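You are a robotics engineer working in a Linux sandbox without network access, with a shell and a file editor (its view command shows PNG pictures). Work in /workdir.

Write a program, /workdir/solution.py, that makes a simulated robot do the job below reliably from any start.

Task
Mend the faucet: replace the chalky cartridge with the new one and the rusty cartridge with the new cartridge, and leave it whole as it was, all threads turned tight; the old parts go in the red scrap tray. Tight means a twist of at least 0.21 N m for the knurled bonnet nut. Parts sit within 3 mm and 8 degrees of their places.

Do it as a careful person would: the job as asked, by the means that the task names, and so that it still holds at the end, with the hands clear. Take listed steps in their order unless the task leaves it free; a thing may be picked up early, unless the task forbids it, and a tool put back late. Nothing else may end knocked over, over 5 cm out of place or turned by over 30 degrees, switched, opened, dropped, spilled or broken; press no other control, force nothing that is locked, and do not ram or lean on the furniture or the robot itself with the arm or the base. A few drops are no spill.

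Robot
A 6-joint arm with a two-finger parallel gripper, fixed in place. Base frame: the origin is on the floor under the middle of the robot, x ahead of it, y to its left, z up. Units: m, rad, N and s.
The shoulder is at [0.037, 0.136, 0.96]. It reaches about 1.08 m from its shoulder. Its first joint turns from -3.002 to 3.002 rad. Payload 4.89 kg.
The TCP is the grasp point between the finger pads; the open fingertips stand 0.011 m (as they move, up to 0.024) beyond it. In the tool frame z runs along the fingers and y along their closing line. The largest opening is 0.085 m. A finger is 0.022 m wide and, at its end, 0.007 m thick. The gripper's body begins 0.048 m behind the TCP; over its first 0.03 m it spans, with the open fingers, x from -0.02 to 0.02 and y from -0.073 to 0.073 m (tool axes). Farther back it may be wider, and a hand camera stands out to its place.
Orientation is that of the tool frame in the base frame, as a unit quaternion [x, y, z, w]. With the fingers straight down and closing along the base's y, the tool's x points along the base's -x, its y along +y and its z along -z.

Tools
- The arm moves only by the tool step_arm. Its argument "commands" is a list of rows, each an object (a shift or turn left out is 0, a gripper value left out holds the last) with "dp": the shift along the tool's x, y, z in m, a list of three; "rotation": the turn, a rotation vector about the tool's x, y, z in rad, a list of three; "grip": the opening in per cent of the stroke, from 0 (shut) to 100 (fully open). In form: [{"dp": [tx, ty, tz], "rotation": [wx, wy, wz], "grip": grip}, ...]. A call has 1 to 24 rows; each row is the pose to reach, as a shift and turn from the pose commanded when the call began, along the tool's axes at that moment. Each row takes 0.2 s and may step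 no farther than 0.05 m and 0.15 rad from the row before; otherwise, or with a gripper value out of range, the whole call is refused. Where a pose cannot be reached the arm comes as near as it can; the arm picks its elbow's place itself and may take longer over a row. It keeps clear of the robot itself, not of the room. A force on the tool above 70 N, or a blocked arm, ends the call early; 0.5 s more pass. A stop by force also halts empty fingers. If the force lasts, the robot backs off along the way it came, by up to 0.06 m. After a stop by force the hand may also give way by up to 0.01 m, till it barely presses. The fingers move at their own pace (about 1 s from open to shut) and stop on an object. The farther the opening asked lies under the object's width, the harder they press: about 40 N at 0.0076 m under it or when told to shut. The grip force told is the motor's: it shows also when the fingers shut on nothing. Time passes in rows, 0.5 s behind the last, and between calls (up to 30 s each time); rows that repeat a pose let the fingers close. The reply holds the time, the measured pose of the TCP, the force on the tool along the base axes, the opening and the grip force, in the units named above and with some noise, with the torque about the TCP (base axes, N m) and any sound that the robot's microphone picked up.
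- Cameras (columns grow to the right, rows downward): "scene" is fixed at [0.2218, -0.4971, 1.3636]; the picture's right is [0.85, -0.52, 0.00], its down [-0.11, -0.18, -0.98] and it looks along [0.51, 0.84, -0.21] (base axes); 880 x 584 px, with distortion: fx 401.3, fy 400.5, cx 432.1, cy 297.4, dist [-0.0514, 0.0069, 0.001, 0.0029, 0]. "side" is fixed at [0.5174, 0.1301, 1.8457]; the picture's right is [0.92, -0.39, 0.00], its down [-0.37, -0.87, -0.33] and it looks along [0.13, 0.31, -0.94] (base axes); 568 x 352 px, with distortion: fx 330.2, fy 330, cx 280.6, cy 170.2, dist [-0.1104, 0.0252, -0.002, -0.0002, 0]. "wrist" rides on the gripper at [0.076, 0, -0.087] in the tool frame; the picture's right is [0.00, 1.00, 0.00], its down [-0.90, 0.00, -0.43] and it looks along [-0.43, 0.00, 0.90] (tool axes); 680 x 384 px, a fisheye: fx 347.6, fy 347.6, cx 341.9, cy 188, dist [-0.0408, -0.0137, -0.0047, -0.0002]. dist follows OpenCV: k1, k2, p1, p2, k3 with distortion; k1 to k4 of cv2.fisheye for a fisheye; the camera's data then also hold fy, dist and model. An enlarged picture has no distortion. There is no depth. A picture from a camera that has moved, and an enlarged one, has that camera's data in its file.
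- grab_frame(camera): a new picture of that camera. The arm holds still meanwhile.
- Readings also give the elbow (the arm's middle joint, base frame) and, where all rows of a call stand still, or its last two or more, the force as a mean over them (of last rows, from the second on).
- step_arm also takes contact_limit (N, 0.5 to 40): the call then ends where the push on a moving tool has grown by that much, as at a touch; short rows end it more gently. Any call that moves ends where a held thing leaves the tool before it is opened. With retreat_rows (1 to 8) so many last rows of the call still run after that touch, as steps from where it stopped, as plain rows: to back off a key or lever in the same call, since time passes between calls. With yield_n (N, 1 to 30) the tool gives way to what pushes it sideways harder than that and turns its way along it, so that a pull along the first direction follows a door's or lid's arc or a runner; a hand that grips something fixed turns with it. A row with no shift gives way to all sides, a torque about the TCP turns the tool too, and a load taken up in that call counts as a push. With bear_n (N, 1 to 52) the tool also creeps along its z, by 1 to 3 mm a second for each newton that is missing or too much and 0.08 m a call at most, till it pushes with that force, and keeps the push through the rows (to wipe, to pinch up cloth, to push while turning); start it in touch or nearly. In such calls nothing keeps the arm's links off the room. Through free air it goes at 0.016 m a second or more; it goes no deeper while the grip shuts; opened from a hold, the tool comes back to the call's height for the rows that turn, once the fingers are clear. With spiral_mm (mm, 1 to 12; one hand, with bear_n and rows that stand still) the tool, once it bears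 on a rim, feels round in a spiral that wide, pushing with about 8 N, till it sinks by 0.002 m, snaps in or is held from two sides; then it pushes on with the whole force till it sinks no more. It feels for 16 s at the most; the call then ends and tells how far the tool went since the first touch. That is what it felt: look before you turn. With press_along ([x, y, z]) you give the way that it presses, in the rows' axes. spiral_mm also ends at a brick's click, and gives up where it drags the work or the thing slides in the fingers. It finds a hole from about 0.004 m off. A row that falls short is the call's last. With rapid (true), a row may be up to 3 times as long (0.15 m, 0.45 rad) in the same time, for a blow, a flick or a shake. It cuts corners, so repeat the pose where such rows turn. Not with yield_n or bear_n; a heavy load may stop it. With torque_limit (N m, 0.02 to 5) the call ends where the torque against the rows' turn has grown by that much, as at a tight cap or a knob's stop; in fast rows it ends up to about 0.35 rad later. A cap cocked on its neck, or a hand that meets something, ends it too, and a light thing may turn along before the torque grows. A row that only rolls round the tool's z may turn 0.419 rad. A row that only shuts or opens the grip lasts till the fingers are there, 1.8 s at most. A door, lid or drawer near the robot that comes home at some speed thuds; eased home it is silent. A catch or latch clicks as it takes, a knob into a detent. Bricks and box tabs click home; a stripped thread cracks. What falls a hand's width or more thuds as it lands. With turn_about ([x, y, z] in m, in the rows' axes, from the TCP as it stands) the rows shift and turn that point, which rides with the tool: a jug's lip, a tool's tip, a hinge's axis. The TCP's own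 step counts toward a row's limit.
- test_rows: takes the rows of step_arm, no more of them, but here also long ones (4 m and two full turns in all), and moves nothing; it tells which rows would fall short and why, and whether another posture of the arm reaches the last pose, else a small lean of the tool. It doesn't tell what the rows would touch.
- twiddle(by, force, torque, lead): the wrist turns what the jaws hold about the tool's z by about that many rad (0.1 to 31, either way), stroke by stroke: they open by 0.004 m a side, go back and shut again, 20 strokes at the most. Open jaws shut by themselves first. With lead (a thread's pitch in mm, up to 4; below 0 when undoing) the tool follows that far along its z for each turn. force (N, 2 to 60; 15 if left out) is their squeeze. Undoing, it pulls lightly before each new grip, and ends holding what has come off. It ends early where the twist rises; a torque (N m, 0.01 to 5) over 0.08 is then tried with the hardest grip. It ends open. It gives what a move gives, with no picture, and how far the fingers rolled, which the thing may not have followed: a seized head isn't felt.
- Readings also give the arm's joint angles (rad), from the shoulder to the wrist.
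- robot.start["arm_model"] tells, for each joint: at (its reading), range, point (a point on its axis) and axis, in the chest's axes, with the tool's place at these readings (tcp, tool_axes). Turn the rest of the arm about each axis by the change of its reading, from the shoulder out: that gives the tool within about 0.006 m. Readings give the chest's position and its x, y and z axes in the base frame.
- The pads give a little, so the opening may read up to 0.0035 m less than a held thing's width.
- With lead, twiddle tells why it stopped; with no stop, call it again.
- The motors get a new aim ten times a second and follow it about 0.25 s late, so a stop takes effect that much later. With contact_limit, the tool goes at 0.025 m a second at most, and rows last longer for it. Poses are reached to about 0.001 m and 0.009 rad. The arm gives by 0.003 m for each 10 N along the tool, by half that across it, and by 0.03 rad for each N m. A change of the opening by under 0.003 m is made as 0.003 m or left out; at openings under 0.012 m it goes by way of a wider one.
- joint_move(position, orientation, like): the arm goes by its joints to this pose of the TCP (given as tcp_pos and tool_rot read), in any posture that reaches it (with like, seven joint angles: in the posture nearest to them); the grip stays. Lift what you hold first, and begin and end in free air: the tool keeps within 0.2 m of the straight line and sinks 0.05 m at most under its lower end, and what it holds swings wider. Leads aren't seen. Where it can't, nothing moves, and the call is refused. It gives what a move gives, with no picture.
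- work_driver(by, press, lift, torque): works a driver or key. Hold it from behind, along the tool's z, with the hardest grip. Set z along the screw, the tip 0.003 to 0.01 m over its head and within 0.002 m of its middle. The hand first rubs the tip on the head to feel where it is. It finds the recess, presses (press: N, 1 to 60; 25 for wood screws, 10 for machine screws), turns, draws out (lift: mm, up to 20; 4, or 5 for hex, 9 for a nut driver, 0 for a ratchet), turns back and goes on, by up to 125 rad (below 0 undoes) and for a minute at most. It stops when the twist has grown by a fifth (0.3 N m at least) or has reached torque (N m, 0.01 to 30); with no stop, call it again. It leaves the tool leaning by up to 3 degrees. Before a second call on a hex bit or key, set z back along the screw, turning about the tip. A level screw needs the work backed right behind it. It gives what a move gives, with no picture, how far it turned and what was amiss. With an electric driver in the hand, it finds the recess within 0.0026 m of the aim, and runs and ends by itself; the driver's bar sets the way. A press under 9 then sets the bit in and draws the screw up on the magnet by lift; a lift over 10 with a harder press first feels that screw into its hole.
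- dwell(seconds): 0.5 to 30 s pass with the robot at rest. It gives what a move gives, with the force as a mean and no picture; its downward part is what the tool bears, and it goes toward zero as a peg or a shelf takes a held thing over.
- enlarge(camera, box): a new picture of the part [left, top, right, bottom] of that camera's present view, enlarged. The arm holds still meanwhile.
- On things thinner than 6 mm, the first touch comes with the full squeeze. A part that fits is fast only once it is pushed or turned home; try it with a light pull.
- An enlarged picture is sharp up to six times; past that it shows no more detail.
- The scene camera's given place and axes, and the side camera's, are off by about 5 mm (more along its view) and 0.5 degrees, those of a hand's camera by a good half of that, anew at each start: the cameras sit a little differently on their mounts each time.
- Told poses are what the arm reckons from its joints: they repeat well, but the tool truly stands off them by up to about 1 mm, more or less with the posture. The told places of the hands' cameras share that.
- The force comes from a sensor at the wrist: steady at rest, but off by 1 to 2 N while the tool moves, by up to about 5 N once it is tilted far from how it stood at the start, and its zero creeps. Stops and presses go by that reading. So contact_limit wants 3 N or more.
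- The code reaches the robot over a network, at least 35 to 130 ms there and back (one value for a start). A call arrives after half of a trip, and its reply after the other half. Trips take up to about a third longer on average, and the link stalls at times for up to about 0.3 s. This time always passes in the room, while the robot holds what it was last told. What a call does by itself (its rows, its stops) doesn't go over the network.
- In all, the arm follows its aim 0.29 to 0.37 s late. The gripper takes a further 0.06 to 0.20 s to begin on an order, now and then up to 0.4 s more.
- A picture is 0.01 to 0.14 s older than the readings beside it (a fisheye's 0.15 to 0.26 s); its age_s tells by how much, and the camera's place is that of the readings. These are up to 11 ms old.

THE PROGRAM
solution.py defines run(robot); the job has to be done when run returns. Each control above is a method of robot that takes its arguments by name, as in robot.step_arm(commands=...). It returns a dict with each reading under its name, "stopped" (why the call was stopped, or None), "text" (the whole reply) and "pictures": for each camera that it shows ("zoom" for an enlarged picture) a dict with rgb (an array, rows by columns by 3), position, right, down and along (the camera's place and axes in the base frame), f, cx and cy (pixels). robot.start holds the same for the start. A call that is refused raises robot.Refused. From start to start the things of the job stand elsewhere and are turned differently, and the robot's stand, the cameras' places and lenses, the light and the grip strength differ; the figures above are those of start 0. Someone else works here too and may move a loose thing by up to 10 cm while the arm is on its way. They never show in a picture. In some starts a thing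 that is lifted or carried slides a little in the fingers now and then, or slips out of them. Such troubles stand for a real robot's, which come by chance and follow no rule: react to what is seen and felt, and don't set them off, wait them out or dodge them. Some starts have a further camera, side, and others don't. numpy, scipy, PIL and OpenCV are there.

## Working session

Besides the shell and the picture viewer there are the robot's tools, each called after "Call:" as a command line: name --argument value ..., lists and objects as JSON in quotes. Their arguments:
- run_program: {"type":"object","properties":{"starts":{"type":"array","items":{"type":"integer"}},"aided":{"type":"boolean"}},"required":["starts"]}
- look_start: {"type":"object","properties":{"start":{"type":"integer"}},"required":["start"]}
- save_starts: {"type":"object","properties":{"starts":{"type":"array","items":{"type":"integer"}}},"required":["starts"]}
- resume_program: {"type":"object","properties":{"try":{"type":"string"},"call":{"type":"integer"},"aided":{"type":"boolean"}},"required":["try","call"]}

Start 0 reads:
time_s: 0.0
tcp_pos: [0.4791, 0.2062, 1.1156]
tool_rot: [0.0, 1.0, 0.0, 0.001]
wrist_force: [0.0, 0.1, -0.1]
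torque: [-0.01, 0.0, 0.0]
gripper_width: 0.0853
grasp_force: 0.0
joint angles: [0.166, -0.103, 0.0, 1.738, 1.635, 1.571, 0.166]
elbow: [0.015, -0.0001, 1.383]
chest position: [-0.0001, -0.0, 0.96]
chest axes: [[1.0, 0.0, 0.0], [0.0, 1.0, 0.0], [0.0, 0.0, 1.0]]
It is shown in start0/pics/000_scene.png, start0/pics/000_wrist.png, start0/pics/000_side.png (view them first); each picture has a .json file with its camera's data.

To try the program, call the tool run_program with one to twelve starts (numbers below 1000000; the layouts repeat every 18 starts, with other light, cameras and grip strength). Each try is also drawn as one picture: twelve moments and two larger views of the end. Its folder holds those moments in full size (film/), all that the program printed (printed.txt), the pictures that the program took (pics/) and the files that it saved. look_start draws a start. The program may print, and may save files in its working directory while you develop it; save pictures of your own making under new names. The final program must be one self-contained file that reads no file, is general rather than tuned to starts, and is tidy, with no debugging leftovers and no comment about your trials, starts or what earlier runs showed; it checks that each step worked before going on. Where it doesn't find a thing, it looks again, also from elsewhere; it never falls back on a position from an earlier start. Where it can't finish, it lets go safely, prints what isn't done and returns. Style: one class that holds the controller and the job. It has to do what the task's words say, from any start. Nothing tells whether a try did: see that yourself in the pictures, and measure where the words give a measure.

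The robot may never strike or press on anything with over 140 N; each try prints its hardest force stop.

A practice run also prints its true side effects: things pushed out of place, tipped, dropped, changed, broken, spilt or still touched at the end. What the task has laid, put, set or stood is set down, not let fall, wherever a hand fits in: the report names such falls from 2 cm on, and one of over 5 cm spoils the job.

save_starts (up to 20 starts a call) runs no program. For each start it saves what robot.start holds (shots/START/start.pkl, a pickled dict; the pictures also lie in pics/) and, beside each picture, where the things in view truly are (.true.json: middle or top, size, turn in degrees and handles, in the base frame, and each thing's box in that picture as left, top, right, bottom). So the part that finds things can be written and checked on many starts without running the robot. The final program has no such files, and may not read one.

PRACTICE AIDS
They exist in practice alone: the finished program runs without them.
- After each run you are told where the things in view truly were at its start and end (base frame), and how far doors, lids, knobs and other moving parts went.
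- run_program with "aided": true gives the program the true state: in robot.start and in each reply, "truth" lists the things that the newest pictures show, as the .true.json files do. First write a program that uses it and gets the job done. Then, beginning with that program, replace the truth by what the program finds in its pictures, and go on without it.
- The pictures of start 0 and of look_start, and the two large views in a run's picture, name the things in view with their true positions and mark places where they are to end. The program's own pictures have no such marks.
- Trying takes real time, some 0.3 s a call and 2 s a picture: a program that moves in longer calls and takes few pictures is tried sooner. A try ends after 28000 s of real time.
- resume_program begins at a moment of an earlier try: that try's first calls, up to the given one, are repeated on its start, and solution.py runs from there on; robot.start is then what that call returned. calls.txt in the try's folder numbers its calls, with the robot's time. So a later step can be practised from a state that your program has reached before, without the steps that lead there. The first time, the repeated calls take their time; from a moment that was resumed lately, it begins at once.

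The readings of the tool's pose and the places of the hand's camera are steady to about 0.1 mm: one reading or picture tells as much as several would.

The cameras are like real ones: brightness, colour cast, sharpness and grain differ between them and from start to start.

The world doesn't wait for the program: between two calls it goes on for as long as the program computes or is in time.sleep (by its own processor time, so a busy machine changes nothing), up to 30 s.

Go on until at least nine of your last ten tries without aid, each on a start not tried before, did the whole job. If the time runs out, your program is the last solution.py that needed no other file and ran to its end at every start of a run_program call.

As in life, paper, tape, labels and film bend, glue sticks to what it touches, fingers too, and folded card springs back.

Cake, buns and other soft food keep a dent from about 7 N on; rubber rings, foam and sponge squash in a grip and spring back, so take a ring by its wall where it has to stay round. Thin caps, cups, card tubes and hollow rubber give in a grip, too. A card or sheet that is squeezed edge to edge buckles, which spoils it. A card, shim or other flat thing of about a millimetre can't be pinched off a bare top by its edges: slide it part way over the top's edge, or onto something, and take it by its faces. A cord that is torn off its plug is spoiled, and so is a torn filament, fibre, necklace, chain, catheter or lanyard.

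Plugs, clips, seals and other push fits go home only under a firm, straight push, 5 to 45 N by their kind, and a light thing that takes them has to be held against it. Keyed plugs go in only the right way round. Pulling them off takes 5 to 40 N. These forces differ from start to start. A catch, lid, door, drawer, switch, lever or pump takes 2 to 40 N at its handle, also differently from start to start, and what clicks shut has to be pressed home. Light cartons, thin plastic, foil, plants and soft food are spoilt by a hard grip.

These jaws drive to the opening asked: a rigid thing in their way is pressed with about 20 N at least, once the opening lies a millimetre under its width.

```bash
cd /workdir; ls -laR . | head -50; for f in start0/pics/*.json; do echo $f; cat $f; echo; done; nproc; free -g; python3 -c "import cv2, scipy, numpy; print(cv2.__version__, scipy.__version__, numpy.__version__)"
```

```text
.:
total 16
drwxr-xr-x  4 agent agent 4096 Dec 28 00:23 .
drwxr-xr-x 22 root  root  4096 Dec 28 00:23 ..
drwxr-xr-x  2 agent agent 4096 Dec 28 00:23 pics
drwxr-xr-x  3 agent agent 4096 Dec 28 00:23 start0

./pics:
total 8
drwxr-xr-x 2 agent agent 4096 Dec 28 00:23 .
drwxr-xr-x 4 agent agent 4096 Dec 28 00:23 ..

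./start0:
total 12
drwxr-xr-x 3 agent agent 4096 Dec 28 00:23 .
drwxr-xr-x 4 agent agent 4096 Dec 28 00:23 ..
drwxr-xr-x 2 agent agent 4096 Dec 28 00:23 pics

./start0/pics:
total 1344
drwxr-xr-x 2 agent agent   4096 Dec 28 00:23 .
drwxr-xr-x 3 agent agent   4096 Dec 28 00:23 ..
-rw-r--r-- 1 agent agent    275 Jan  1  1970 000_scene.json
-rw-r--r-- 1 agent agent 724691 Jan  1  1970 000_scene.png
-rw-r--r-- 1 agent agent    277 Jan  1  1970 000_side.json
-rw-r--r-- 1 agent agent 305033 Jan  1  1970 000_side.png
-rw-r--r-- 1 agent agent    274 Jan  1  1970 000_wrist.json
-rw-r--r-- 1 agent agent 319748 Jan  1  1970 000_wrist.png
start0/pics/000_scene.json
{"position": [0.2218, -0.4971, 1.3636], "right": [0.8544, -0.5197, 0.0], "down": [-0.1076, -0.1768, -0.9783], "along": [0.5084, 0.8359, -0.207], "f": 401.3, "cx": 432.1, "cy": 297.4, "fy": 400.5, "dist": [-0.0514, 0.0069, 0.001, 0.0029, 0], "model": "radial", "age_s": 0.043}
start0/pics/000_side.json
{"position": [0.5174, 0.1301, 1.8457], "right": [0.9193, -0.3935, 0.0], "down": [-0.3712, -0.8671, -0.3321], "along": [0.1307, 0.3053, -0.9432], "f": 330.2, "cx": 280.6, "cy": 170.2, "fy": 330.0, "dist": [-0.1104, 0.0252, -0.002, -0.0002, 0], "model": "radial", "age_s": 0.056}
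start0/pics/000_wrist.json
{"position": [0.4026, 0.206, 1.2036], "right": [0.0009, 1.0, 0.0002], "down": [0.9023, -0.0009, 0.4311], "along": [0.4311, -0.0003, -0.9023], "f": 347.6, "cx": 341.9, "cy": 188.0, "fy": 347.6, "dist": [-0.0408, -0.0137, -0.0047, -0.0002], "model": "fisheye", "age_s": 0.203}
2
               total        used        free      shared  buff/cache   available
Mem:               3           0           3           0           0           3
Swap:              0           0           0
4.12.0 1.16.1 2.3.5
```

View /workdir/start0/pics/000_scene.png

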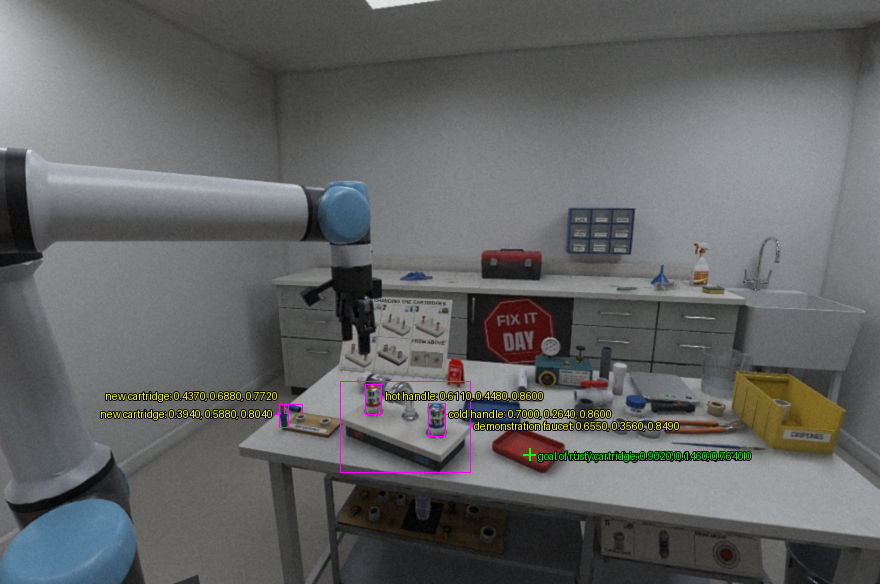

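View /workdir/start0/pics/000_wrist.png

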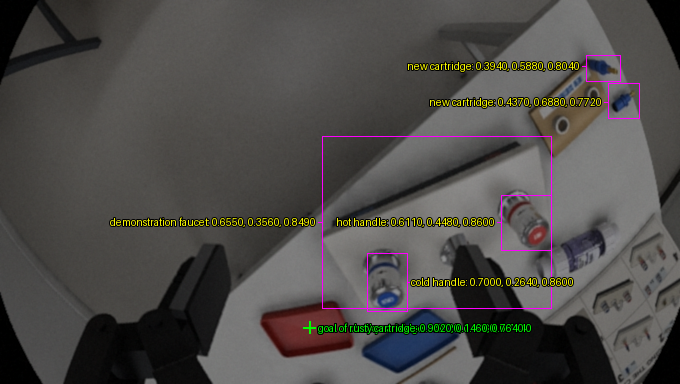

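View /workdir/start0/pics/000_side.png

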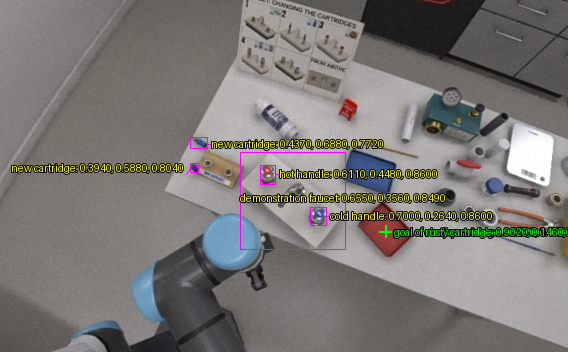

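Call:
save_starts --starts '[0,1,2,3,4,5,6,7,8,9,10,11,12,13,14,15,16,17]'

```text
shots/0: start.pkl, pics/000_scene.true.json, pics/000_wrist.true.json, pics/000_side.true.json
shots/1: start.pkl, pics/000_scene.true.json, pics/000_wrist.true.json, pics/000_side.true.json
shots/2: start.pkl, pics/000_scene.true.json, pics/000_wrist.true.json, pics/000_side.true.json
shots/3: start.pkl, pics/000_scene.true.json, pics/000_wrist.true.json, pics/000_side.true.json
shots/4: start.pkl, pics/000_scene.true.json, pics/000_wrist.true.json, pics/000_side.true.json
shots/5: start.pkl, pics/000_scene.true.json, pics/000_wrist.true.json, pics/000_side.true.json
shots/6: start.pkl, pics/000_scene.true.json, pics/000_wrist.true.json, pics/000_side.true.json
shots/7: start.pkl, pics/000_scene.true.json, pics/000_wrist.true.json, pics/000_side.true.json
shots/8: start.pkl, pics/000_scene.true.json, pics/000_wrist.true.json, pics/000_side.true.json
shots/9: start.pkl, pics/000_scene.true.json, pics/000_wrist.true.json, pics/000_side.true.json
shots/10: start.pkl, pics/000_scene.true.json, pics/000_wrist.true.json, pics/000_side.true.json
shots/11: start.pkl, pics/000_scene.true.json, pics/000_wrist.true.json, pics/000_side.true.json
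shots/12: start.pkl, pics/000_scene.true.json, pics/000_wrist.true.json, pics/000_side.true.json
shots/13: start.pkl, pics/000_scene.true.json, pics/000_wrist.true.json, pics/000_side.true.json
shots/14: start.pkl, pics/000_scene.true.json, pics/000_wrist.true.json, pics/000_side.true.json
shots/15: start.pkl, pics/000_scene.true.json, pics/000_wrist.true.json, pics/000_side.true.json
shots/16: start.pkl, pics/000_scene.true.json, pics/000_wrist.true.json, pics/000_side.true.json
shots/17: start.pkl, pics/000_scene.true.json, pics/000_wrist.true.json, pics/000_side.true.json
```

Call:
look_start --start 1

```text
time_s: 0.0
tcp_pos: [0.313, 0.3959, 1.057]
tool_rot: [-0.001, 1.0, 0.0, 0.0]
wrist_force: [-0.2, 0.1, -0.1]
torque: [-0.01, -0.03, 0.0]
gripper_width: 0.0851
grasp_force: 0.0
joint angles: [0.712, -0.077, 0.0, 1.864, 1.789, 1.571, 0.712]
elbow: [0.0309, -0.016, 1.384]
chest position: [0.0, -0.0001, 0.9598]
chest axes: [[1.0, 0.0004, 0.0], [-0.0004, 1.0, 0.0], [0.0, 0.0, 1.0]]
pictures: runs/002_start1/pics/000_scene.png, runs/002_start1/pics/000_wrist.png, runs/002_start1/pics/000_side.png
```

```bash
cd /workdir; ls shots/0 shots/0/pics; for f in shots/0/pics/*.true.json; do echo $f; cat $f; echo; done; python3 -c "
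import pickle
d=pickle.load(open('shots/0/start.pkl','rb'))
for k,v in d.items():
    if k=='pictures':
        for c,p in v.items(): print(c,{a:(b if a!='rgb' else b.shape) for a,b in p.items()})
    else: print(k,v)
"
```

```text
shots/0:
pics
start.pkl

shots/0/pics:
000_scene.json
000_scene.png
000_scene.true.json
000_side.json
000_side.png
000_side.true.json
000_wrist.json
000_wrist.png
000_wrist.true.json
shots/0/pics/000_scene.true.json
{"time_s": 0.0, "things": [{"name": "demonstration faucet", "centre": [0.655, 0.356, 0.849], "size": [0.32, 0.15, 0.178], "yaw": -64.0, "tilt": 0, "foot_top_z": [0.76, 0.938], "box": [340, 381, 470, 472]}, {"name": "new cartridge", "centre": [0.394, 0.588, 0.804], "size": [0.023, 0.023, 0.064], "yaw": 143.0, "tilt": 0, "foot_top_z": [0.772, 0.836], "box": [279, 404, 288, 427]}, {"name": "new cartridge", "centre": [0.437, 0.688, 0.772], "size": [0.023, 0.023, 0.064], "yaw": 40.0, "tilt": 85, "foot_top_z": [0.753, 0.79], "box": [284, 404, 302, 413]}, {"name": "hot handle", "centre": [0.611, 0.448, 0.86], "size": [0.044, 0.044, 0.071], "yaw": -64.0, "tilt": 0, "foot_top_z": [0.824, 0.895], "box": [365, 384, 381, 414]}, {"name": "cold handle", "centre": [0.7, 0.264, 0.86], "size": [0.044, 0.044, 0.071], "yaw": -64.0, "tilt": 0, "foot_top_z": [0.824, 0.895], "box": [428, 403, 445, 436]}, {"name": "scrap", "top": [0.902, 0.146, 0.764], "size": [0.144, 0.114], "yaw": -73.0}]}
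shots/0/pics/000_side.true.json
{"time_s": 0.0, "things": [{"name": "demonstration faucet", "centre": [0.655, 0.356, 0.849], "size": [0.32, 0.15, 0.178], "yaw": -64.0, "tilt": 0, "foot_top_z": [0.76, 0.938], "box": [240, 152, 345, 249]}, {"name": "new cartridge", "centre": [0.394, 0.588, 0.804], "size": [0.023, 0.023, 0.064], "yaw": 143.0, "tilt": 0, "foot_top_z": [0.772, 0.836], "box": [190, 163, 198, 172]}, {"name": "new cartridge", "centre": [0.437, 0.688, 0.772], "size": [0.023, 0.023, 0.064], "yaw": 40.0, "tilt": 85, "foot_top_z": [0.753, 0.79], "box": [190, 137, 207, 148]}, {"name": "hot handle", "centre": [0.611, 0.448, 0.86], "size": [0.044, 0.044, 0.071], "yaw": -64.0, "tilt": 0, "foot_top_z": [0.824, 0.895], "box": [260, 165, 275, 184]}, {"name": "cold handle", "centre": [0.7, 0.264, 0.86], "size": [0.044, 0.044, 0.071], "yaw": -64.0, "tilt": 0, "foot_top_z": [0.824, 0.895], "box": [310, 207, 326, 225]}, {"name": "scrap", "top": [0.902, 0.146, 0.764], "size": [0.144, 0.114], "yaw": -73.0}]}
shots/0/pics/000_wrist.true.json
{"time_s": 0.0, "things": [{"name": "demonstration faucet", "centre": [0.655, 0.356, 0.849], "size": [0.32, 0.15, 0.178], "yaw": -64.0, "tilt": 0, "foot_top_z": [0.76, 0.938], "box": [322, 136, 551, 308]}, {"name": "new cartridge", "centre": [0.394, 0.588, 0.804], "size": [0.023, 0.023, 0.064], "yaw": 143.0, "tilt": 0, "foot_top_z": [0.772, 0.836], "box": [586, 55, 620, 81]}, {"name": "new cartridge", "centre": [0.437, 0.688, 0.772], "size": [0.023, 0.023, 0.064], "yaw": 40.0, "tilt": 85, "foot_top_z": [0.753, 0.79], "box": [608, 83, 639, 118]}, {"name": "hot handle", "centre": [0.611, 0.448, 0.86], "size": [0.044, 0.044, 0.071], "yaw": -64.0, "tilt": 0, "foot_top_z": [0.824, 0.895], "box": [501, 195, 551, 250]}, {"name": "cold handle", "centre":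 [0.7, 0.264, 0.86], "size": [0.044, 0.044, 0.071], "yaw": -64.0, "tilt": 0, "foot_top_z": [0.824, 0.895], "box": [367, 253, 407, 311]}, {"name": "scrap", "top": [0.902, 0.146, 0.764], "size": [0.144, 0.114], "yaw": -73.0}]}
stopped None
text time_s: 0.0
tcp_pos: [0.4791, 0.2062, 1.1156]
tool_rot: [0.0, 1.0, 0.0, 0.001]
wrist_force: [0.0, 0.1, -0.1]
torque: [-0.01, 0.0, 0.0]
gripper_width: 0.0853
grasp_force: 0.0
joint angles: [0.166, -0.103, 0.0, 1.738, 1.635, 1.571, 0.166]
elbow: [0.015, -0.0001, 1.383]
chest position: [-0.0001, -0.0, 0.96]
chest axes: [[1.0, 0.0, 0.0], [0.0, 1.0, 0.0], [0.0, 0.0, 1.0]]
time_s 0.0
tcp_pos [0.4791, 0.2062, 1.1156]
tool_rot [0.0, 1.0, 0.0, 0.001]
wrist_force [0.0, 0.1, -0.1]
torque [-0.01, 0.0, 0.0]
gripper_width 0.0853
grasp_force 0.0
joint angles [0.166, -0.103, 0.0, 1.738, 1.635, 1.571, 0.166]
elbow [0.015, -0.0001, 1.383]
chest position [-0.0001, -0.0, 0.96]
chest axes [[1.0, 0.0, 0.0], [0.0, 1.0, 0.0], [0.0, 0.0, 1.0]]
scene {'position': array([ 0.2218, -0.4971,  1.3636]), 'right': array([ 0.8544, -0.5197,  0.    ]), 'down': array([-0.1076, -0.1768, -0.9783]), 'along': array([ 0.5084,  0.8359, -0.207 ]), 'f': 401.3, 'cx': 432.1, 'cy': 297.4, 'fy': 400.5, 'dist': array([-0.0514,  0.0069,  0.001 ,  0.0029,  0.    ]), 'model': 'radial', 'age_s': 0.043, 'rgb': (584, 880, 3)}
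wrist {'position': array([0.4026, 0.206 , 1.2036]), 'right': array([9.e-04, 1.e+00, 2.e-04]), 'down': array([ 9.023e-01, -9.000e-04,  4.311e-01]), 'along': array([ 4.311e-01, -3.000e-04, -9.023e-01]), 'f': 347.6, 'cx': 341.9, 'cy': 188.0, 'fy': 347.6, 'dist': array([-0.0408, -0.0137, -0.0047, -0.0002]), 'model': 'fisheye', 'age_s': 0.203, 'rgb': (384, 680, 3)}
side {'position': array([0.5174, 0.1301, 1.8457]), 'right': array([ 0.9193, -0.3935,  0.    ]), 'down': array([-0.3712, -0.8671, -0.3321]), 'along': array([ 0.1307,  0.3053, -0.9432]), 'f': 330.2, 'cx': 280.6, 'cy': 170.2, 'fy': 330.0, 'dist': array([-0.1104,  0.0252, -0.002 , -0.0002,  0.    ]), 'model': 'radial', 'age_s': 0.056, 'rgb': (352, 568, 3)}
arm_model {'at': [0.16616, -0.10367, 0.0, 1.738, 1.63537, 1.5708, 0.16598], 'range': [[-2.96706, 2.96706], [-1.65806, 1.95477], [0.0, 0.0], [0.03491, 2.86234], [-1.15192, 4.76475], [-2.96706, 2.96706], [-3.05433, 3.05433]], 'point': [[0.06, 0.0, 0.0], [0.0372, 0.1361, 0.0], [0.0372, 0.1361, 0.0], [0.0155, -0.0004, 0.4227], [0.4013, 0.0643, 0.3978], [0.3803, 0.1896, 0.3978], [0.479, 0.2061, 0.2979]], 'axis': [[0.0, 0.0, 1.0], [-0.1654, 0.9862, 0.0], [0.0, 0.0, 0.0], [-0.1654, 0.9862, 0.0], [0.1654, -0.9862, 0.0], [-0.9862, -0.1654, -0.001], [0.001, 0.0002, -1.0]], 'slides': [False, False, False, False, False, False, False], 'tcp': [0.4792, 0.2062, 0.1558], 'tool_axes': [[-1.0, -0.0002, -0.001], [-0.0002, 1.0, 0.0002], [0.001, 0.0002, -1.0]]}
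```

View /workdir/runs/002_start1/pics/000_scene.png

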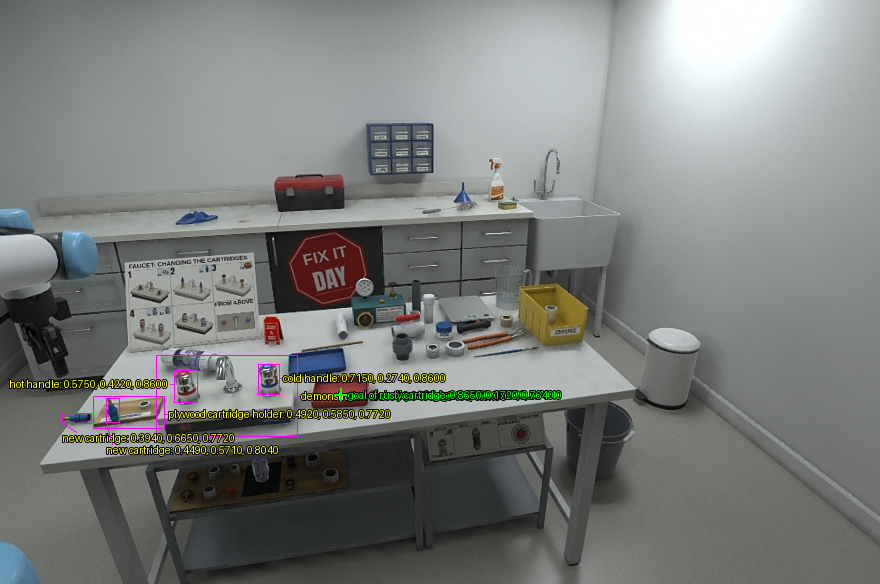

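View /workdir/runs/002_start1/pics/000_wrist.png

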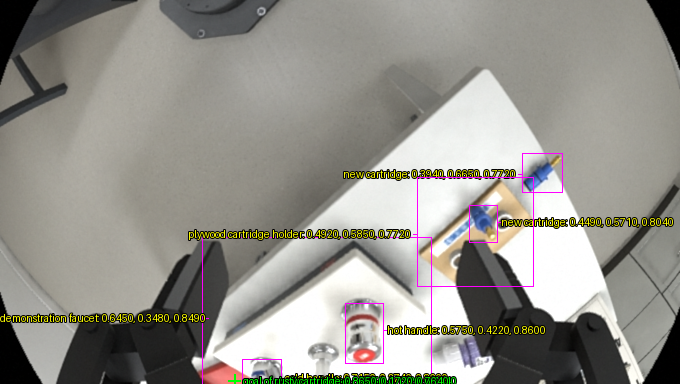

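```bash
cd /workdir; python3 -c "
import pickle,json,glob
import numpy as np
from PIL import Image
for s in range(18):
    d=pickle.load(open(f'shots/{s}/start.pkl','rb'))
    print('---',s,d['tcp_pos'],d['tool_rot'],d['joint angles'],list(d['pictures']), 'scene',d['pictures']['scene']['position'], 'sh', d['arm_model']['point'][1], d['chest position'])
    seen={}
    for f in glob.glob(f'shots/{s}/pics/*.true.json'):
        for t in json.load(open(f))['things']:
            k=(t['name'],tuple(t.get('centre',t.get('top'))))
            seen[k]=t
    for k in sorted(seen):
        t=seen[k]; print('   ',k,t['size'],t['yaw'],t.get('tilt'))
"
python3 -c "
from PIL import Image
for cam,(w,h),n in (('wrist',(680,384),3),('scene',(880,584),3),('side',(568,352),3)):
  for part in range(2):
    im=Image.new('RGB',(w*3,h*3))
    for i in range(9):
        s=part*9+i
        im.paste(Image.open(f'/workdir/shots/{s}/pics/000_{cam}.png'),((i%3)*w,(i//3)*h))
    im.save(f'/workdir/pics/m_{cam}{part}.png')
"
```

```text
--- 0 [0.4791, 0.2062, 1.1156] [0.0, 1.0, 0.0, 0.001] [0.166, -0.103, 0.0, 1.738, 1.635, 1.571, 0.166] ['scene', 'wrist', 'side'] scene [ 0.2218 -0.4971  1.3636] sh [0.0372, 0.1361, 0.0] [-0.0001, -0.0, 0.96]
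    ('cold handle', (0.7, 0.264, 0.86)) [0.044, 0.044, 0.071] -64.0 0
    ('demonstration faucet', (0.655, 0.356, 0.849)) [0.32, 0.15, 0.178] -64.0 0
    ('hot handle', (0.611, 0.448, 0.86)) [0.044, 0.044, 0.071] -64.0 0
    ('new cartridge', (0.394, 0.588, 0.804)) [0.023, 0.023, 0.064] 143.0 0
    ('new cartridge', (0.437, 0.688, 0.772)) [0.023, 0.023, 0.064] 40.0 85
    ('scrap', (0.902, 0.146, 0.764)) [0.144, 0.114] -73.0 None
--- 1 [0.313, 0.3959, 1.057] [-0.001, 1.0, 0.0, 0.0] [0.712, -0.077, 0.0, 1.864, 1.789, 1.571, 0.712] ['scene', 'wrist', 'side'] scene [ 0.0527 -0.6483  1.523 ] sh [-0.0303, 0.1044, 0.0] [0.0, -0.0001, 0.9598]
    ('cold handle', (0.715, 0.274, 0.86)) [0.044, 0.044, 0.071] -47.0 0
    ('demonstration faucet', (0.645, 0.348, 0.849)) [0.32, 0.15, 0.178] -47.0 0
    ('hot handle', (0.575, 0.422, 0.86)) [0.044, 0.044, 0.071] -47.0 0
    ('new cartridge', (0.394, 0.665, 0.772)) [0.023, 0.023, 0.064] 48.0 85
    ('new cartridge', (0.449, 0.571, 0.804)) [0.023, 0.023, 0.064] -147.0 0
    ('plywood cartridge holder', (0.492, 0.585, 0.772)) [0.15, 0.09, 0.024] -41.0 0
    ('scrap', (0.865, 0.172, 0.764)) [0.144, 0.114] -52.0 None
--- 2 [0.0565, 0.5574, 1.1349] [0.0, 1.0, 0.0, 0.0] [1.333, 0.115, 0.0, 1.468, 1.585, 1.571, 1.333] ['scene', 'wrist', 'side'] scene [ 0.0525 -0.498   1.3628] sh [-0.0742, 0.0324, 0.0] [-0.0002, 0.0001, 0.9598]
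    ('cold handle', (0.409, 0.604, 0.86)) [0.044, 0.044, 0.071] -42.0 0
    ('demonstration faucet', (0.334, 0.672, 0.849)) [0.32, 0.15, 0.178] -42.0 0
    ('hot handle', (0.258, 0.741, 0.86)) [0.044, 0.044, 0.071] -42.0 0
    ('new cartridge', (0.055, 0.888, 0.772)) [0.023, 0.023, 0.064] -21.0 85
    ('new cartridge', (0.153, 0.913, 0.804)) [0.023, 0.023, 0.064] 80.0 0
    ('scrap', (0.529, 0.464, 0.764)) [0.144, 0.114] -48.0 None
--- 3 [0.4856, 0.334, 1.1138] [0.001, 1.0, -0.001, 0.001] [0.415, 0.079, 0.0, 1.564, 1.642, 1.573, 0.419] ['scene', 'wrist', 'side'] scene [ 0.2208 -0.6467  1.5236] sh [0.0043, 0.1262, 0.0] [0.0001, 0.0, 0.9601]
    ('blue parts tray', (0.559, 0.594, 0.77)) [0.17, 0.12, 0.02] -43.0 0
    ('cold handle', (0.347, 0.555, 0.86)) [0.044, 0.044, 0.071] -45.0 0
    ('demonstration faucet', (0.274, 0.626, 0.849)) [0.32, 0.15, 0.178] -45.0 0
    ('grey pipe union', (0.742, 0.403, 0.782)) [0.052, 0.052, 0.043] -45.0 0
    ('grey tailpiece', (0.742, 0.403, 0.82)) [0.049, 0.049, 0.032] 135.0 180
    ('grey union nut', (0.742, 0.403, 0.801)) [0.061, 0.061, 0.029] -45.0 0
    ('hot handle', (0.202, 0.698, 0.86)) [0.044, 0.044, 0.071] -45.0 0
    ('new cartridge', (0.035, 0.78, 0.804)) [0.023, 0.023, 0.064] -169.0 0
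    ('new cartridge', (0.114, 0.771, 0.804)) [0.023, 0.023, 0.064] -63.0 0
    ('red scrap tray', (0.495, 0.398, 0.772)) [0.15, 0.12, 0.025] -50.0 0
    ('scrap', (0.495, 0.398, 0.764)) [0.144, 0.114] -50.0 None
--- 4 [0.2865, 0.4025, 1.055] [0.001, 1.0, -0.001, -0.001] [0.764, -0.094, 0.0, 1.885, 1.789, 1.573, 0.766] ['scene', 'wrist', 'side'] scene [ 0.0515 -0.648   1.5218] sh [-0.0355, 0.0996, 0.0] [-0.0002, -0.0001, 0.9601]
    ('blue parts tray', (0.559, 0.594, 0.77)) [0.17, 0.12, 0.02] -43.0 0
    ('cold handle', (0.363, 0.54, 0.86)) [0.044, 0.044, 0.071] -46.0 0
    ('demonstration faucet', (0.293, 0.613, 0.849)) [0.32, 0.15, 0.178] -46.0 0
    ('hot handle', (0.222, 0.687, 0.86)) [0.044, 0.044, 0.071] -46.0 0
    ('new cartridge', (0.03, 0.764, 0.772)) [0.023, 0.023, 0.064] -55.0 85
    ('new cartridge', (0.039, 0.841, 0.804)) [0.023, 0.023, 0.064] -18.0 0
    ('red scrap tray', (0.456, 0.385, 0.772)) [0.15, 0.12, 0.025] -25.0 0
    ('scrap', (0.456, 0.385, 0.764)) [0.144, 0.114] -25.0 None
--- 5 [0.2196, 0.4539, 1.1091] [0.0, 1.0, 0.0, -0.001] [0.949, -0.066, 0.0, 1.721, 1.655, 1.569, 0.949] ['scene', 'wrist', 'side'] scene [ 0.0527 -0.4991  1.5224] sh [-0.0522, 0.0803, 0.0] [0.0, 0.0, 0.9601]
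    ('cold handle', (0.754, 0.295, 0.86)) [0.044, 0.044, 0.071] -27.0 0
    ('demonstration faucet', (0.663, 0.341, 0.849)) [0.32, 0.15, 0.178] -27.0 0
    ('hot handle', (0.572, 0.387, 0.86)) [0.044, 0.044, 0.071] -27.0 0
    ('new cartridge', (0.483, 0.681, 0.772)) [0.023, 0.023, 0.064] 24.0 85
    ('new cartridge', (0.575, 0.544, 0.772)) [0.023, 0.023, 0.064] 126.0 85
    ('plywood cartridge holder', (0.453, 0.571, 0.772)) [0.15, 0.09, 0.024] -56.0 0
    ('scrap', (0.857, 0.12, 0.764)) [0.144, 0.114] -39.0 None
--- 6 [0.487, 0.2805, 1.0519] [0.001, 1.0, 0.0, 0.0] [0.316, 0.028, 0.0, 1.777, 1.805, 1.571, 0.318] ['scene', 'wrist', 'side'] scene [ 0.0523 -0.4979  1.3626] sh [0.0171, 0.1312, 0.0] [-0.0001, 0.0001, 0.96]
    ('cold handle', (0.424, 0.609, 0.86)) [0.044, 0.044, 0.071] -43.0 0
    ('demonstration faucet', (0.349, 0.678, 0.849)) [0.32, 0.15, 0.178] -43.0 0
    ('grey tailpiece', (0.813, 0.474, 0.82)) [0.049, 0.049, 0.032] 135.0 180
    ('hot handle', (0.274, 0.747, 0.86)) [0.044, 0.044, 0.071] -43.0 0
    ('new cartridge', (0.176, 0.809, 0.804)) [0.023, 0.023, 0.064] -114.0 0
    ('new cartridge', (0.206, 0.949, 0.772)) [0.023, 0.023, 0.064] -33.0 85
    ('red scrap tray', (0.547, 0.438, 0.772)) [0.15, 0.12, 0.025] -57.0 0
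    ('scrap', (0.547, 0.438, 0.764)) [0.144, 0.114] -57.0 None
--- 7 [0.2118, 0.5062, 1.0717] [0.0, 1.0, 0.0, 0.0] [1.023, 0.061, 0.0, 1.691, 1.752, 1.571, 1.025] ['scene', 'wrist', 'side'] scene [ 0.0523 -0.4976  1.3631] sh [-0.0578, 0.0718, 0.0] [-0.0, 0.0, 0.9599]
    ('cold handle', (0.405, 0.54, 0.86)) [0.044, 0.044, 0.071] -46.0 0
    ('demonstration faucet', (0.335, 0.614, 0.849)) [0.32, 0.15, 0.178] -46.0 0
    ('hot handle', (0.265, 0.688, 0.86)) [0.044, 0.044, 0.071] -46.0 0
    ('new cartridge', (0.101, 0.756, 0.772)) [0.023, 0.023, 0.064] 134.0 85
    ('new cartridge', (0.106, 0.93, 0.772)) [0.023, 0.023, 0.064] 13.0 85
    ('plywood cartridge holder', (0.173, 0.82, 0.772)) [0.15, 0.09, 0.024] -52.0 0
    ('scrap', (0.538, 0.377, 0.764)) [0.144, 0.114] -29.0 None
--- 8 [0.5653, 0.2321, 1.1155] [0.0, 1.0, 0.0, 0.0] [0.187, 0.113, 0.0, 1.52, 1.634, 1.571, 0.187] ['scene', 'wrist', 'side'] scene [ 0.2214 -0.4969  1.3636] sh [0.0343, 0.1356, 0.0] [0.0001, 0.0001, 0.9602]
    ('cold handle', (0.727, 0.3, 0.86)) [0.044, 0.044, 0.071] -47.0 0
    ('demonstration faucet', (0.657, 0.375, 0.849)) [0.32, 0.15, 0.178] -47.0 0
    ('hot handle', (0.587, 0.449, 0.86)) [0.044, 0.044, 0.071] -47.0 0
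    ('new cartridge', (0.399, 0.505, 0.772)) [0.023, 0.023, 0.064] 157.0 85
    ('new cartridge', (0.469, 0.575, 0.804)) [0.023, 0.023, 0.064] 20.0 0
    ('scrap', (0.897, 0.142, 0.764)) [0.144, 0.114] -73.0 None
--- 9 [0.5083, 0.3791, 1.117] [0.0, 1.0, 0.0, 0.0] [0.471, 0.188, 0.0, 1.429, 1.618, 1.571, 0.471] ['scene', 'wrist', 'side'] scene [0.0517 0.6501 1.5212] sh [-0.0027, 0.1229, 0.0] [-0.0, -0.0001, 0.96]
    ('cold handle', (0.4, 0.577, 0.86)) [0.044, 0.044, 0.071] -54.0 0
    ('demonstration faucet', (0.339, 0.659, 0.849)) [0.32, 0.15, 0.178] -54.0 0
    ('grey tailpiece', (0.813, 0.474, 0.82)) [0.049, 0.049, 0.032] 135.0 180
    ('grey union nut', (0.813, 0.474, 0.801)) [0.061, 0.061, 0.029] -45.0 0
    ('hot handle', (0.278, 0.741, 0.86)) [0.044, 0.044, 0.071] -54.0 0
    ('new cartridge', (0.065, 0.939, 0.772)) [0.023, 0.023, 0.064] -109.0 85
    ('new cartridge', (0.2, 0.877, 0.804)) [0.023, 0.023, 0.064] -27.0 0
    ('red scrap tray', (0.541, 0.464, 0.772)) [0.15, 0.12, 0.025] -70.0 0
    ('scrap', (0.541, 0.464, 0.764)) [0.144, 0.114] -70.0 None
--- 10 [0.3245, 0.3074, 1.1157] [0.0, 1.0, 0.0, 0.0] [0.524, -0.26, 0.0, 1.864, 1.604, 1.571, 0.524] ['scene', 'wrist', 'side'] scene [ 0.0506 -0.4974  1.5222] sh [-0.0089, 0.1195, 0.0] [-0.0, -0.0001, 0.9599]
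    ('cold handle', (0.5, 0.529, 0.86)) [0.044, 0.044, 0.071] -41.0 0
    ('demonstration faucet', (0.423, 0.596, 0.849)) [0.32, 0.15, 0.178] -41.0 0
    ('hot handle', (0.347, 0.663, 0.86)) [0.044, 0.044, 0.071] -41.0 0
    ('new cartridge', (0.187, 0.919, 0.772)) [0.023, 0.023, 0.064] 42.0 85
    ('new cartridge', (0.205, 0.777, 0.792)) [0.023, 0.023, 0.064] -35.0 0
    ('scrap', (0.663, 0.396, 0.764)) [0.144, 0.114] -17.0 None
--- 11 [-0.1265, 0.5803, 1.0834] [0.0, 1.0, -0.001, 0.0] [1.66, 0.251, 0.0, 1.438, 1.688, 1.571, 1.66] ['scene', 'wrist', 'side'] scene [ 0.2199 -0.4968  1.3627] sh [-0.0775, -0.0123, 0.0] [-0.0001, 0.0001, 0.9599]
    ('cold handle', (0.414, 0.531, 0.86)) [0.044, 0.044, 0.071] -37.0 0
    ('demonstration faucet', (0.332, 0.592, 0.849)) [0.32, 0.15, 0.178] -37.0 0
    ('hot handle', (0.25, 0.652, 0.86)) [0.044, 0.044, 0.071] -37.0 0
    ('new cartridge', (0.119, 0.856, 0.804)) [0.023, 0.023, 0.064] 75.0 0
    ('new cartridge', (0.221, 0.8, 0.804)) [0.023, 0.023, 0.064] -10.0 0
    ('scrap', (0.556, 0.393, 0.764)) [0.144, 0.114] -23.0 None
--- 12 [0.1639, 0.5562, 1.084] [0.0, 1.0, 0.001, 0.0] [1.147, 0.145, 0.0, 1.566, 1.712, 1.571, 1.147] ['scene', 'wrist', 'side'] scene [ 0.2216 -0.6468  1.5239] sh [-0.0658, 0.0568, 0.0] [0.0002, -0.0, 0.96]
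    ('cold handle', (0.471, 0.476, 0.86)) [0.044, 0.044, 0.071] -49.0 0
    ('demonstration faucet', (0.404, 0.553, 0.849)) [0.32, 0.15, 0.178] -49.0 0
    ('hot handle', (0.337, 0.63, 0.86)) [0.044, 0.044, 0.071] -49.0 0
    ('new cartridge', (0.231, 0.761, 0.804)) [0.023, 0.023, 0.064] -9.0 0
    ('new cartridge', (0.284, 0.818, 0.804)) [0.023, 0.023, 0.064] -83.0 0
    ('plywood cartridge holder', (0.264, 0.786, 0.772)) [0.15, 0.09, 0.024] -34.0 0
    ('scrap', (0.634, 0.317, 0.764)) [0.144, 0.114] -50.0 None
--- 13 [0.0773, 0.4751, 1.0863] [0.0, 1.0, 0.0, 0.001] [1.25, -0.075, 0.0, 1.789, 1.714, 1.571, 1.248] ['scene', 'wrist', 'side'] scene [ 0.3996 -0.647   1.3626] sh [-0.0709, 0.0437, 0.0] [0.0, 0.0001, 0.96]
    ('cold handle', (0.518, 0.508, 0.86)) [0.044, 0.044, 0.071] -50.0 0
    ('demonstration faucet', (0.453, 0.587, 0.849)) [0.32, 0.15, 0.178] -50.0 0
    ('hot handle', (0.388, 0.665, 0.86)) [0.044, 0.044, 0.071] -50.0 0
    ('new cartridge', (0.225, 0.73, 0.804)) [0.023, 0.023, 0.064] -41.0 0
    ('new cartridge', (0.255, 0.784, 0.804)) [0.023, 0.023, 0.064] 61.0 0
    ('scrap', (0.652, 0.32, 0.764)) [0.144, 0.114] -43.0 None
--- 14 [0.5958, -0.0267, 1.0911] [0.001, 1.0, 0.0, 0.001] [-0.302, 0.07, 0.0, 1.63, 1.703, 1.571, -0.3] ['scene', 'wrist', 'side'] scene [0.0534 0.4994 1.3639] sh [0.1011, 0.1317, 0.0] [0.0, 0.0001, 0.9598]
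    ('cold handle', (0.735, -0.304, 0.86)) [0.044, 0.044, 0.071] -93.0 0
    ('demonstration faucet', (0.74, -0.202, 0.849)) [0.32, 0.15, 0.178] -93.0 0
    ('hot handle', (0.746, -0.101, 0.86)) [0.044, 0.044, 0.071] -93.0 0
    ('new cartridge', (0.679, 0.09, 0.804)) [0.023, 0.023, 0.064] -156.0 0
    ('new cartridge', (0.741, 0.06, 0.804)) [0.023, 0.023, 0.064] 125.0 0
    ('plywood cartridge holder', (0.698, 0.065, 0.772)) [0.15, 0.09, 0.024] -114.0 0
    ('scrap', (0.731, -0.493, 0.764)) [0.144, 0.114] -85.0 None
--- 15 [0.4234, 0.4786, 1.1151] [0.001, 1.0, 0.0, 0.001] [0.696, 0.223, 0.0, 1.393, 1.616, 1.571, 0.698] ['scene', 'wrist', 'side'] scene [ 0.0496 -0.647   1.5225] sh [-0.0285, 0.1059, 0.0] [-0.0, -0.0001, 0.96]
    ('blue parts tray', (0.629, 0.665, 0.77)) [0.17, 0.12, 0.02] -43.0 0
    ('cold handle', (0.45, 0.599, 0.86)) [0.044, 0.044, 0.071] -49.0 0
    ('demonstration faucet', (0.383, 0.676, 0.849)) [0.32, 0.15, 0.178] -49.0 0
    ('hot handle', (0.316, 0.753, 0.86)) [0.044, 0.044, 0.071] -49.0 0
    ('new cartridge', (0.127, 0.905, 0.804)) [0.023, 0.023, 0.064] 135.0 0
    ('new cartridge', (0.176, 0.908, 0.804)) [0.023, 0.023, 0.064] 47.0 0
    ('red scrap tray', (0.563, 0.44, 0.772)) [0.15, 0.12, 0.025] -36.0 0
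    ('scrap', (0.563, 0.44, 0.764)) [0.144, 0.114] -36.0 None
--- 16 [0.1199, 0.4885, 1.0466] [0.0, 1.0, 0.0, 0.0] [1.173, -0.016, 0.0, 1.834, 1.82, 1.571, 1.173] ['scene', 'wrist', 'side'] scene [ 0.2214 -0.6469  1.5233] sh [-0.0672, 0.0535, 0.0] [-0.0, 0.0, 0.96]
    ('cold handle', (0.384, 0.447, 0.86)) [0.044, 0.044, 0.071] -58.0 0
    ('demonstration faucet', (0.331, 0.534, 0.849)) [0.32, 0.15, 0.178] -58.0 0
    ('hot handle', (0.277, 0.62, 0.86)) [0.044, 0.044, 0.071] -58.0 0
    ('new cartridge', (0.117, 0.719, 0.804)) [0.023, 0.023, 0.064] 159.0 0
    ('new cartridge', (0.124, 0.873, 0.772)) [0.023, 0.023, 0.064] 160.0 85
    ('plywood cartridge holder', (0.137, 0.755, 0.772)) [0.15, 0.09, 0.024] -38.0 0
    ('scrap', (0.563, 0.32, 0.764)) [0.144, 0.114] -47.0 None
--- 17 [0.2897, 0.546, 1.1009] [-0.001, 1.0, 0.001, 0.0] [0.944, 0.204, 0.0, 1.452, 1.658, 1.571, 0.944] ['scene', 'wrist', 'side'] scene [ 0.0514 -0.4967  1.3642] sh [-0.0518, 0.0809, 0.0] [-0.0001, -0.0001, 0.96]
    ('cold handle', (0.51, 0.537, 0.86)) [0.044, 0.044, 0.071] -45.0 0
    ('demonstration faucet', (0.438, 0.61, 0.849)) [0.32, 0.15, 0.178] -45.0 0
    ('hot handle', (0.367, 0.682, 0.86)) [0.044, 0.044, 0.071] -45.0 0
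    ('new cartridge', (0.19, 0.79, 0.804)) [0.023, 0.023, 0.064] 62.0 0
    ('new cartridge', (0.285, 0.861, 0.772)) [0.023, 0.023, 0.064] 93.0 85
    ('plywood cartridge holder', (0.199, 0.805, 0.772)) [0.15, 0.09, 0.024] -65.0 0
    ('scrap', (0.639, 0.403, 0.764)) [0.144, 0.114] -39.0 None
```

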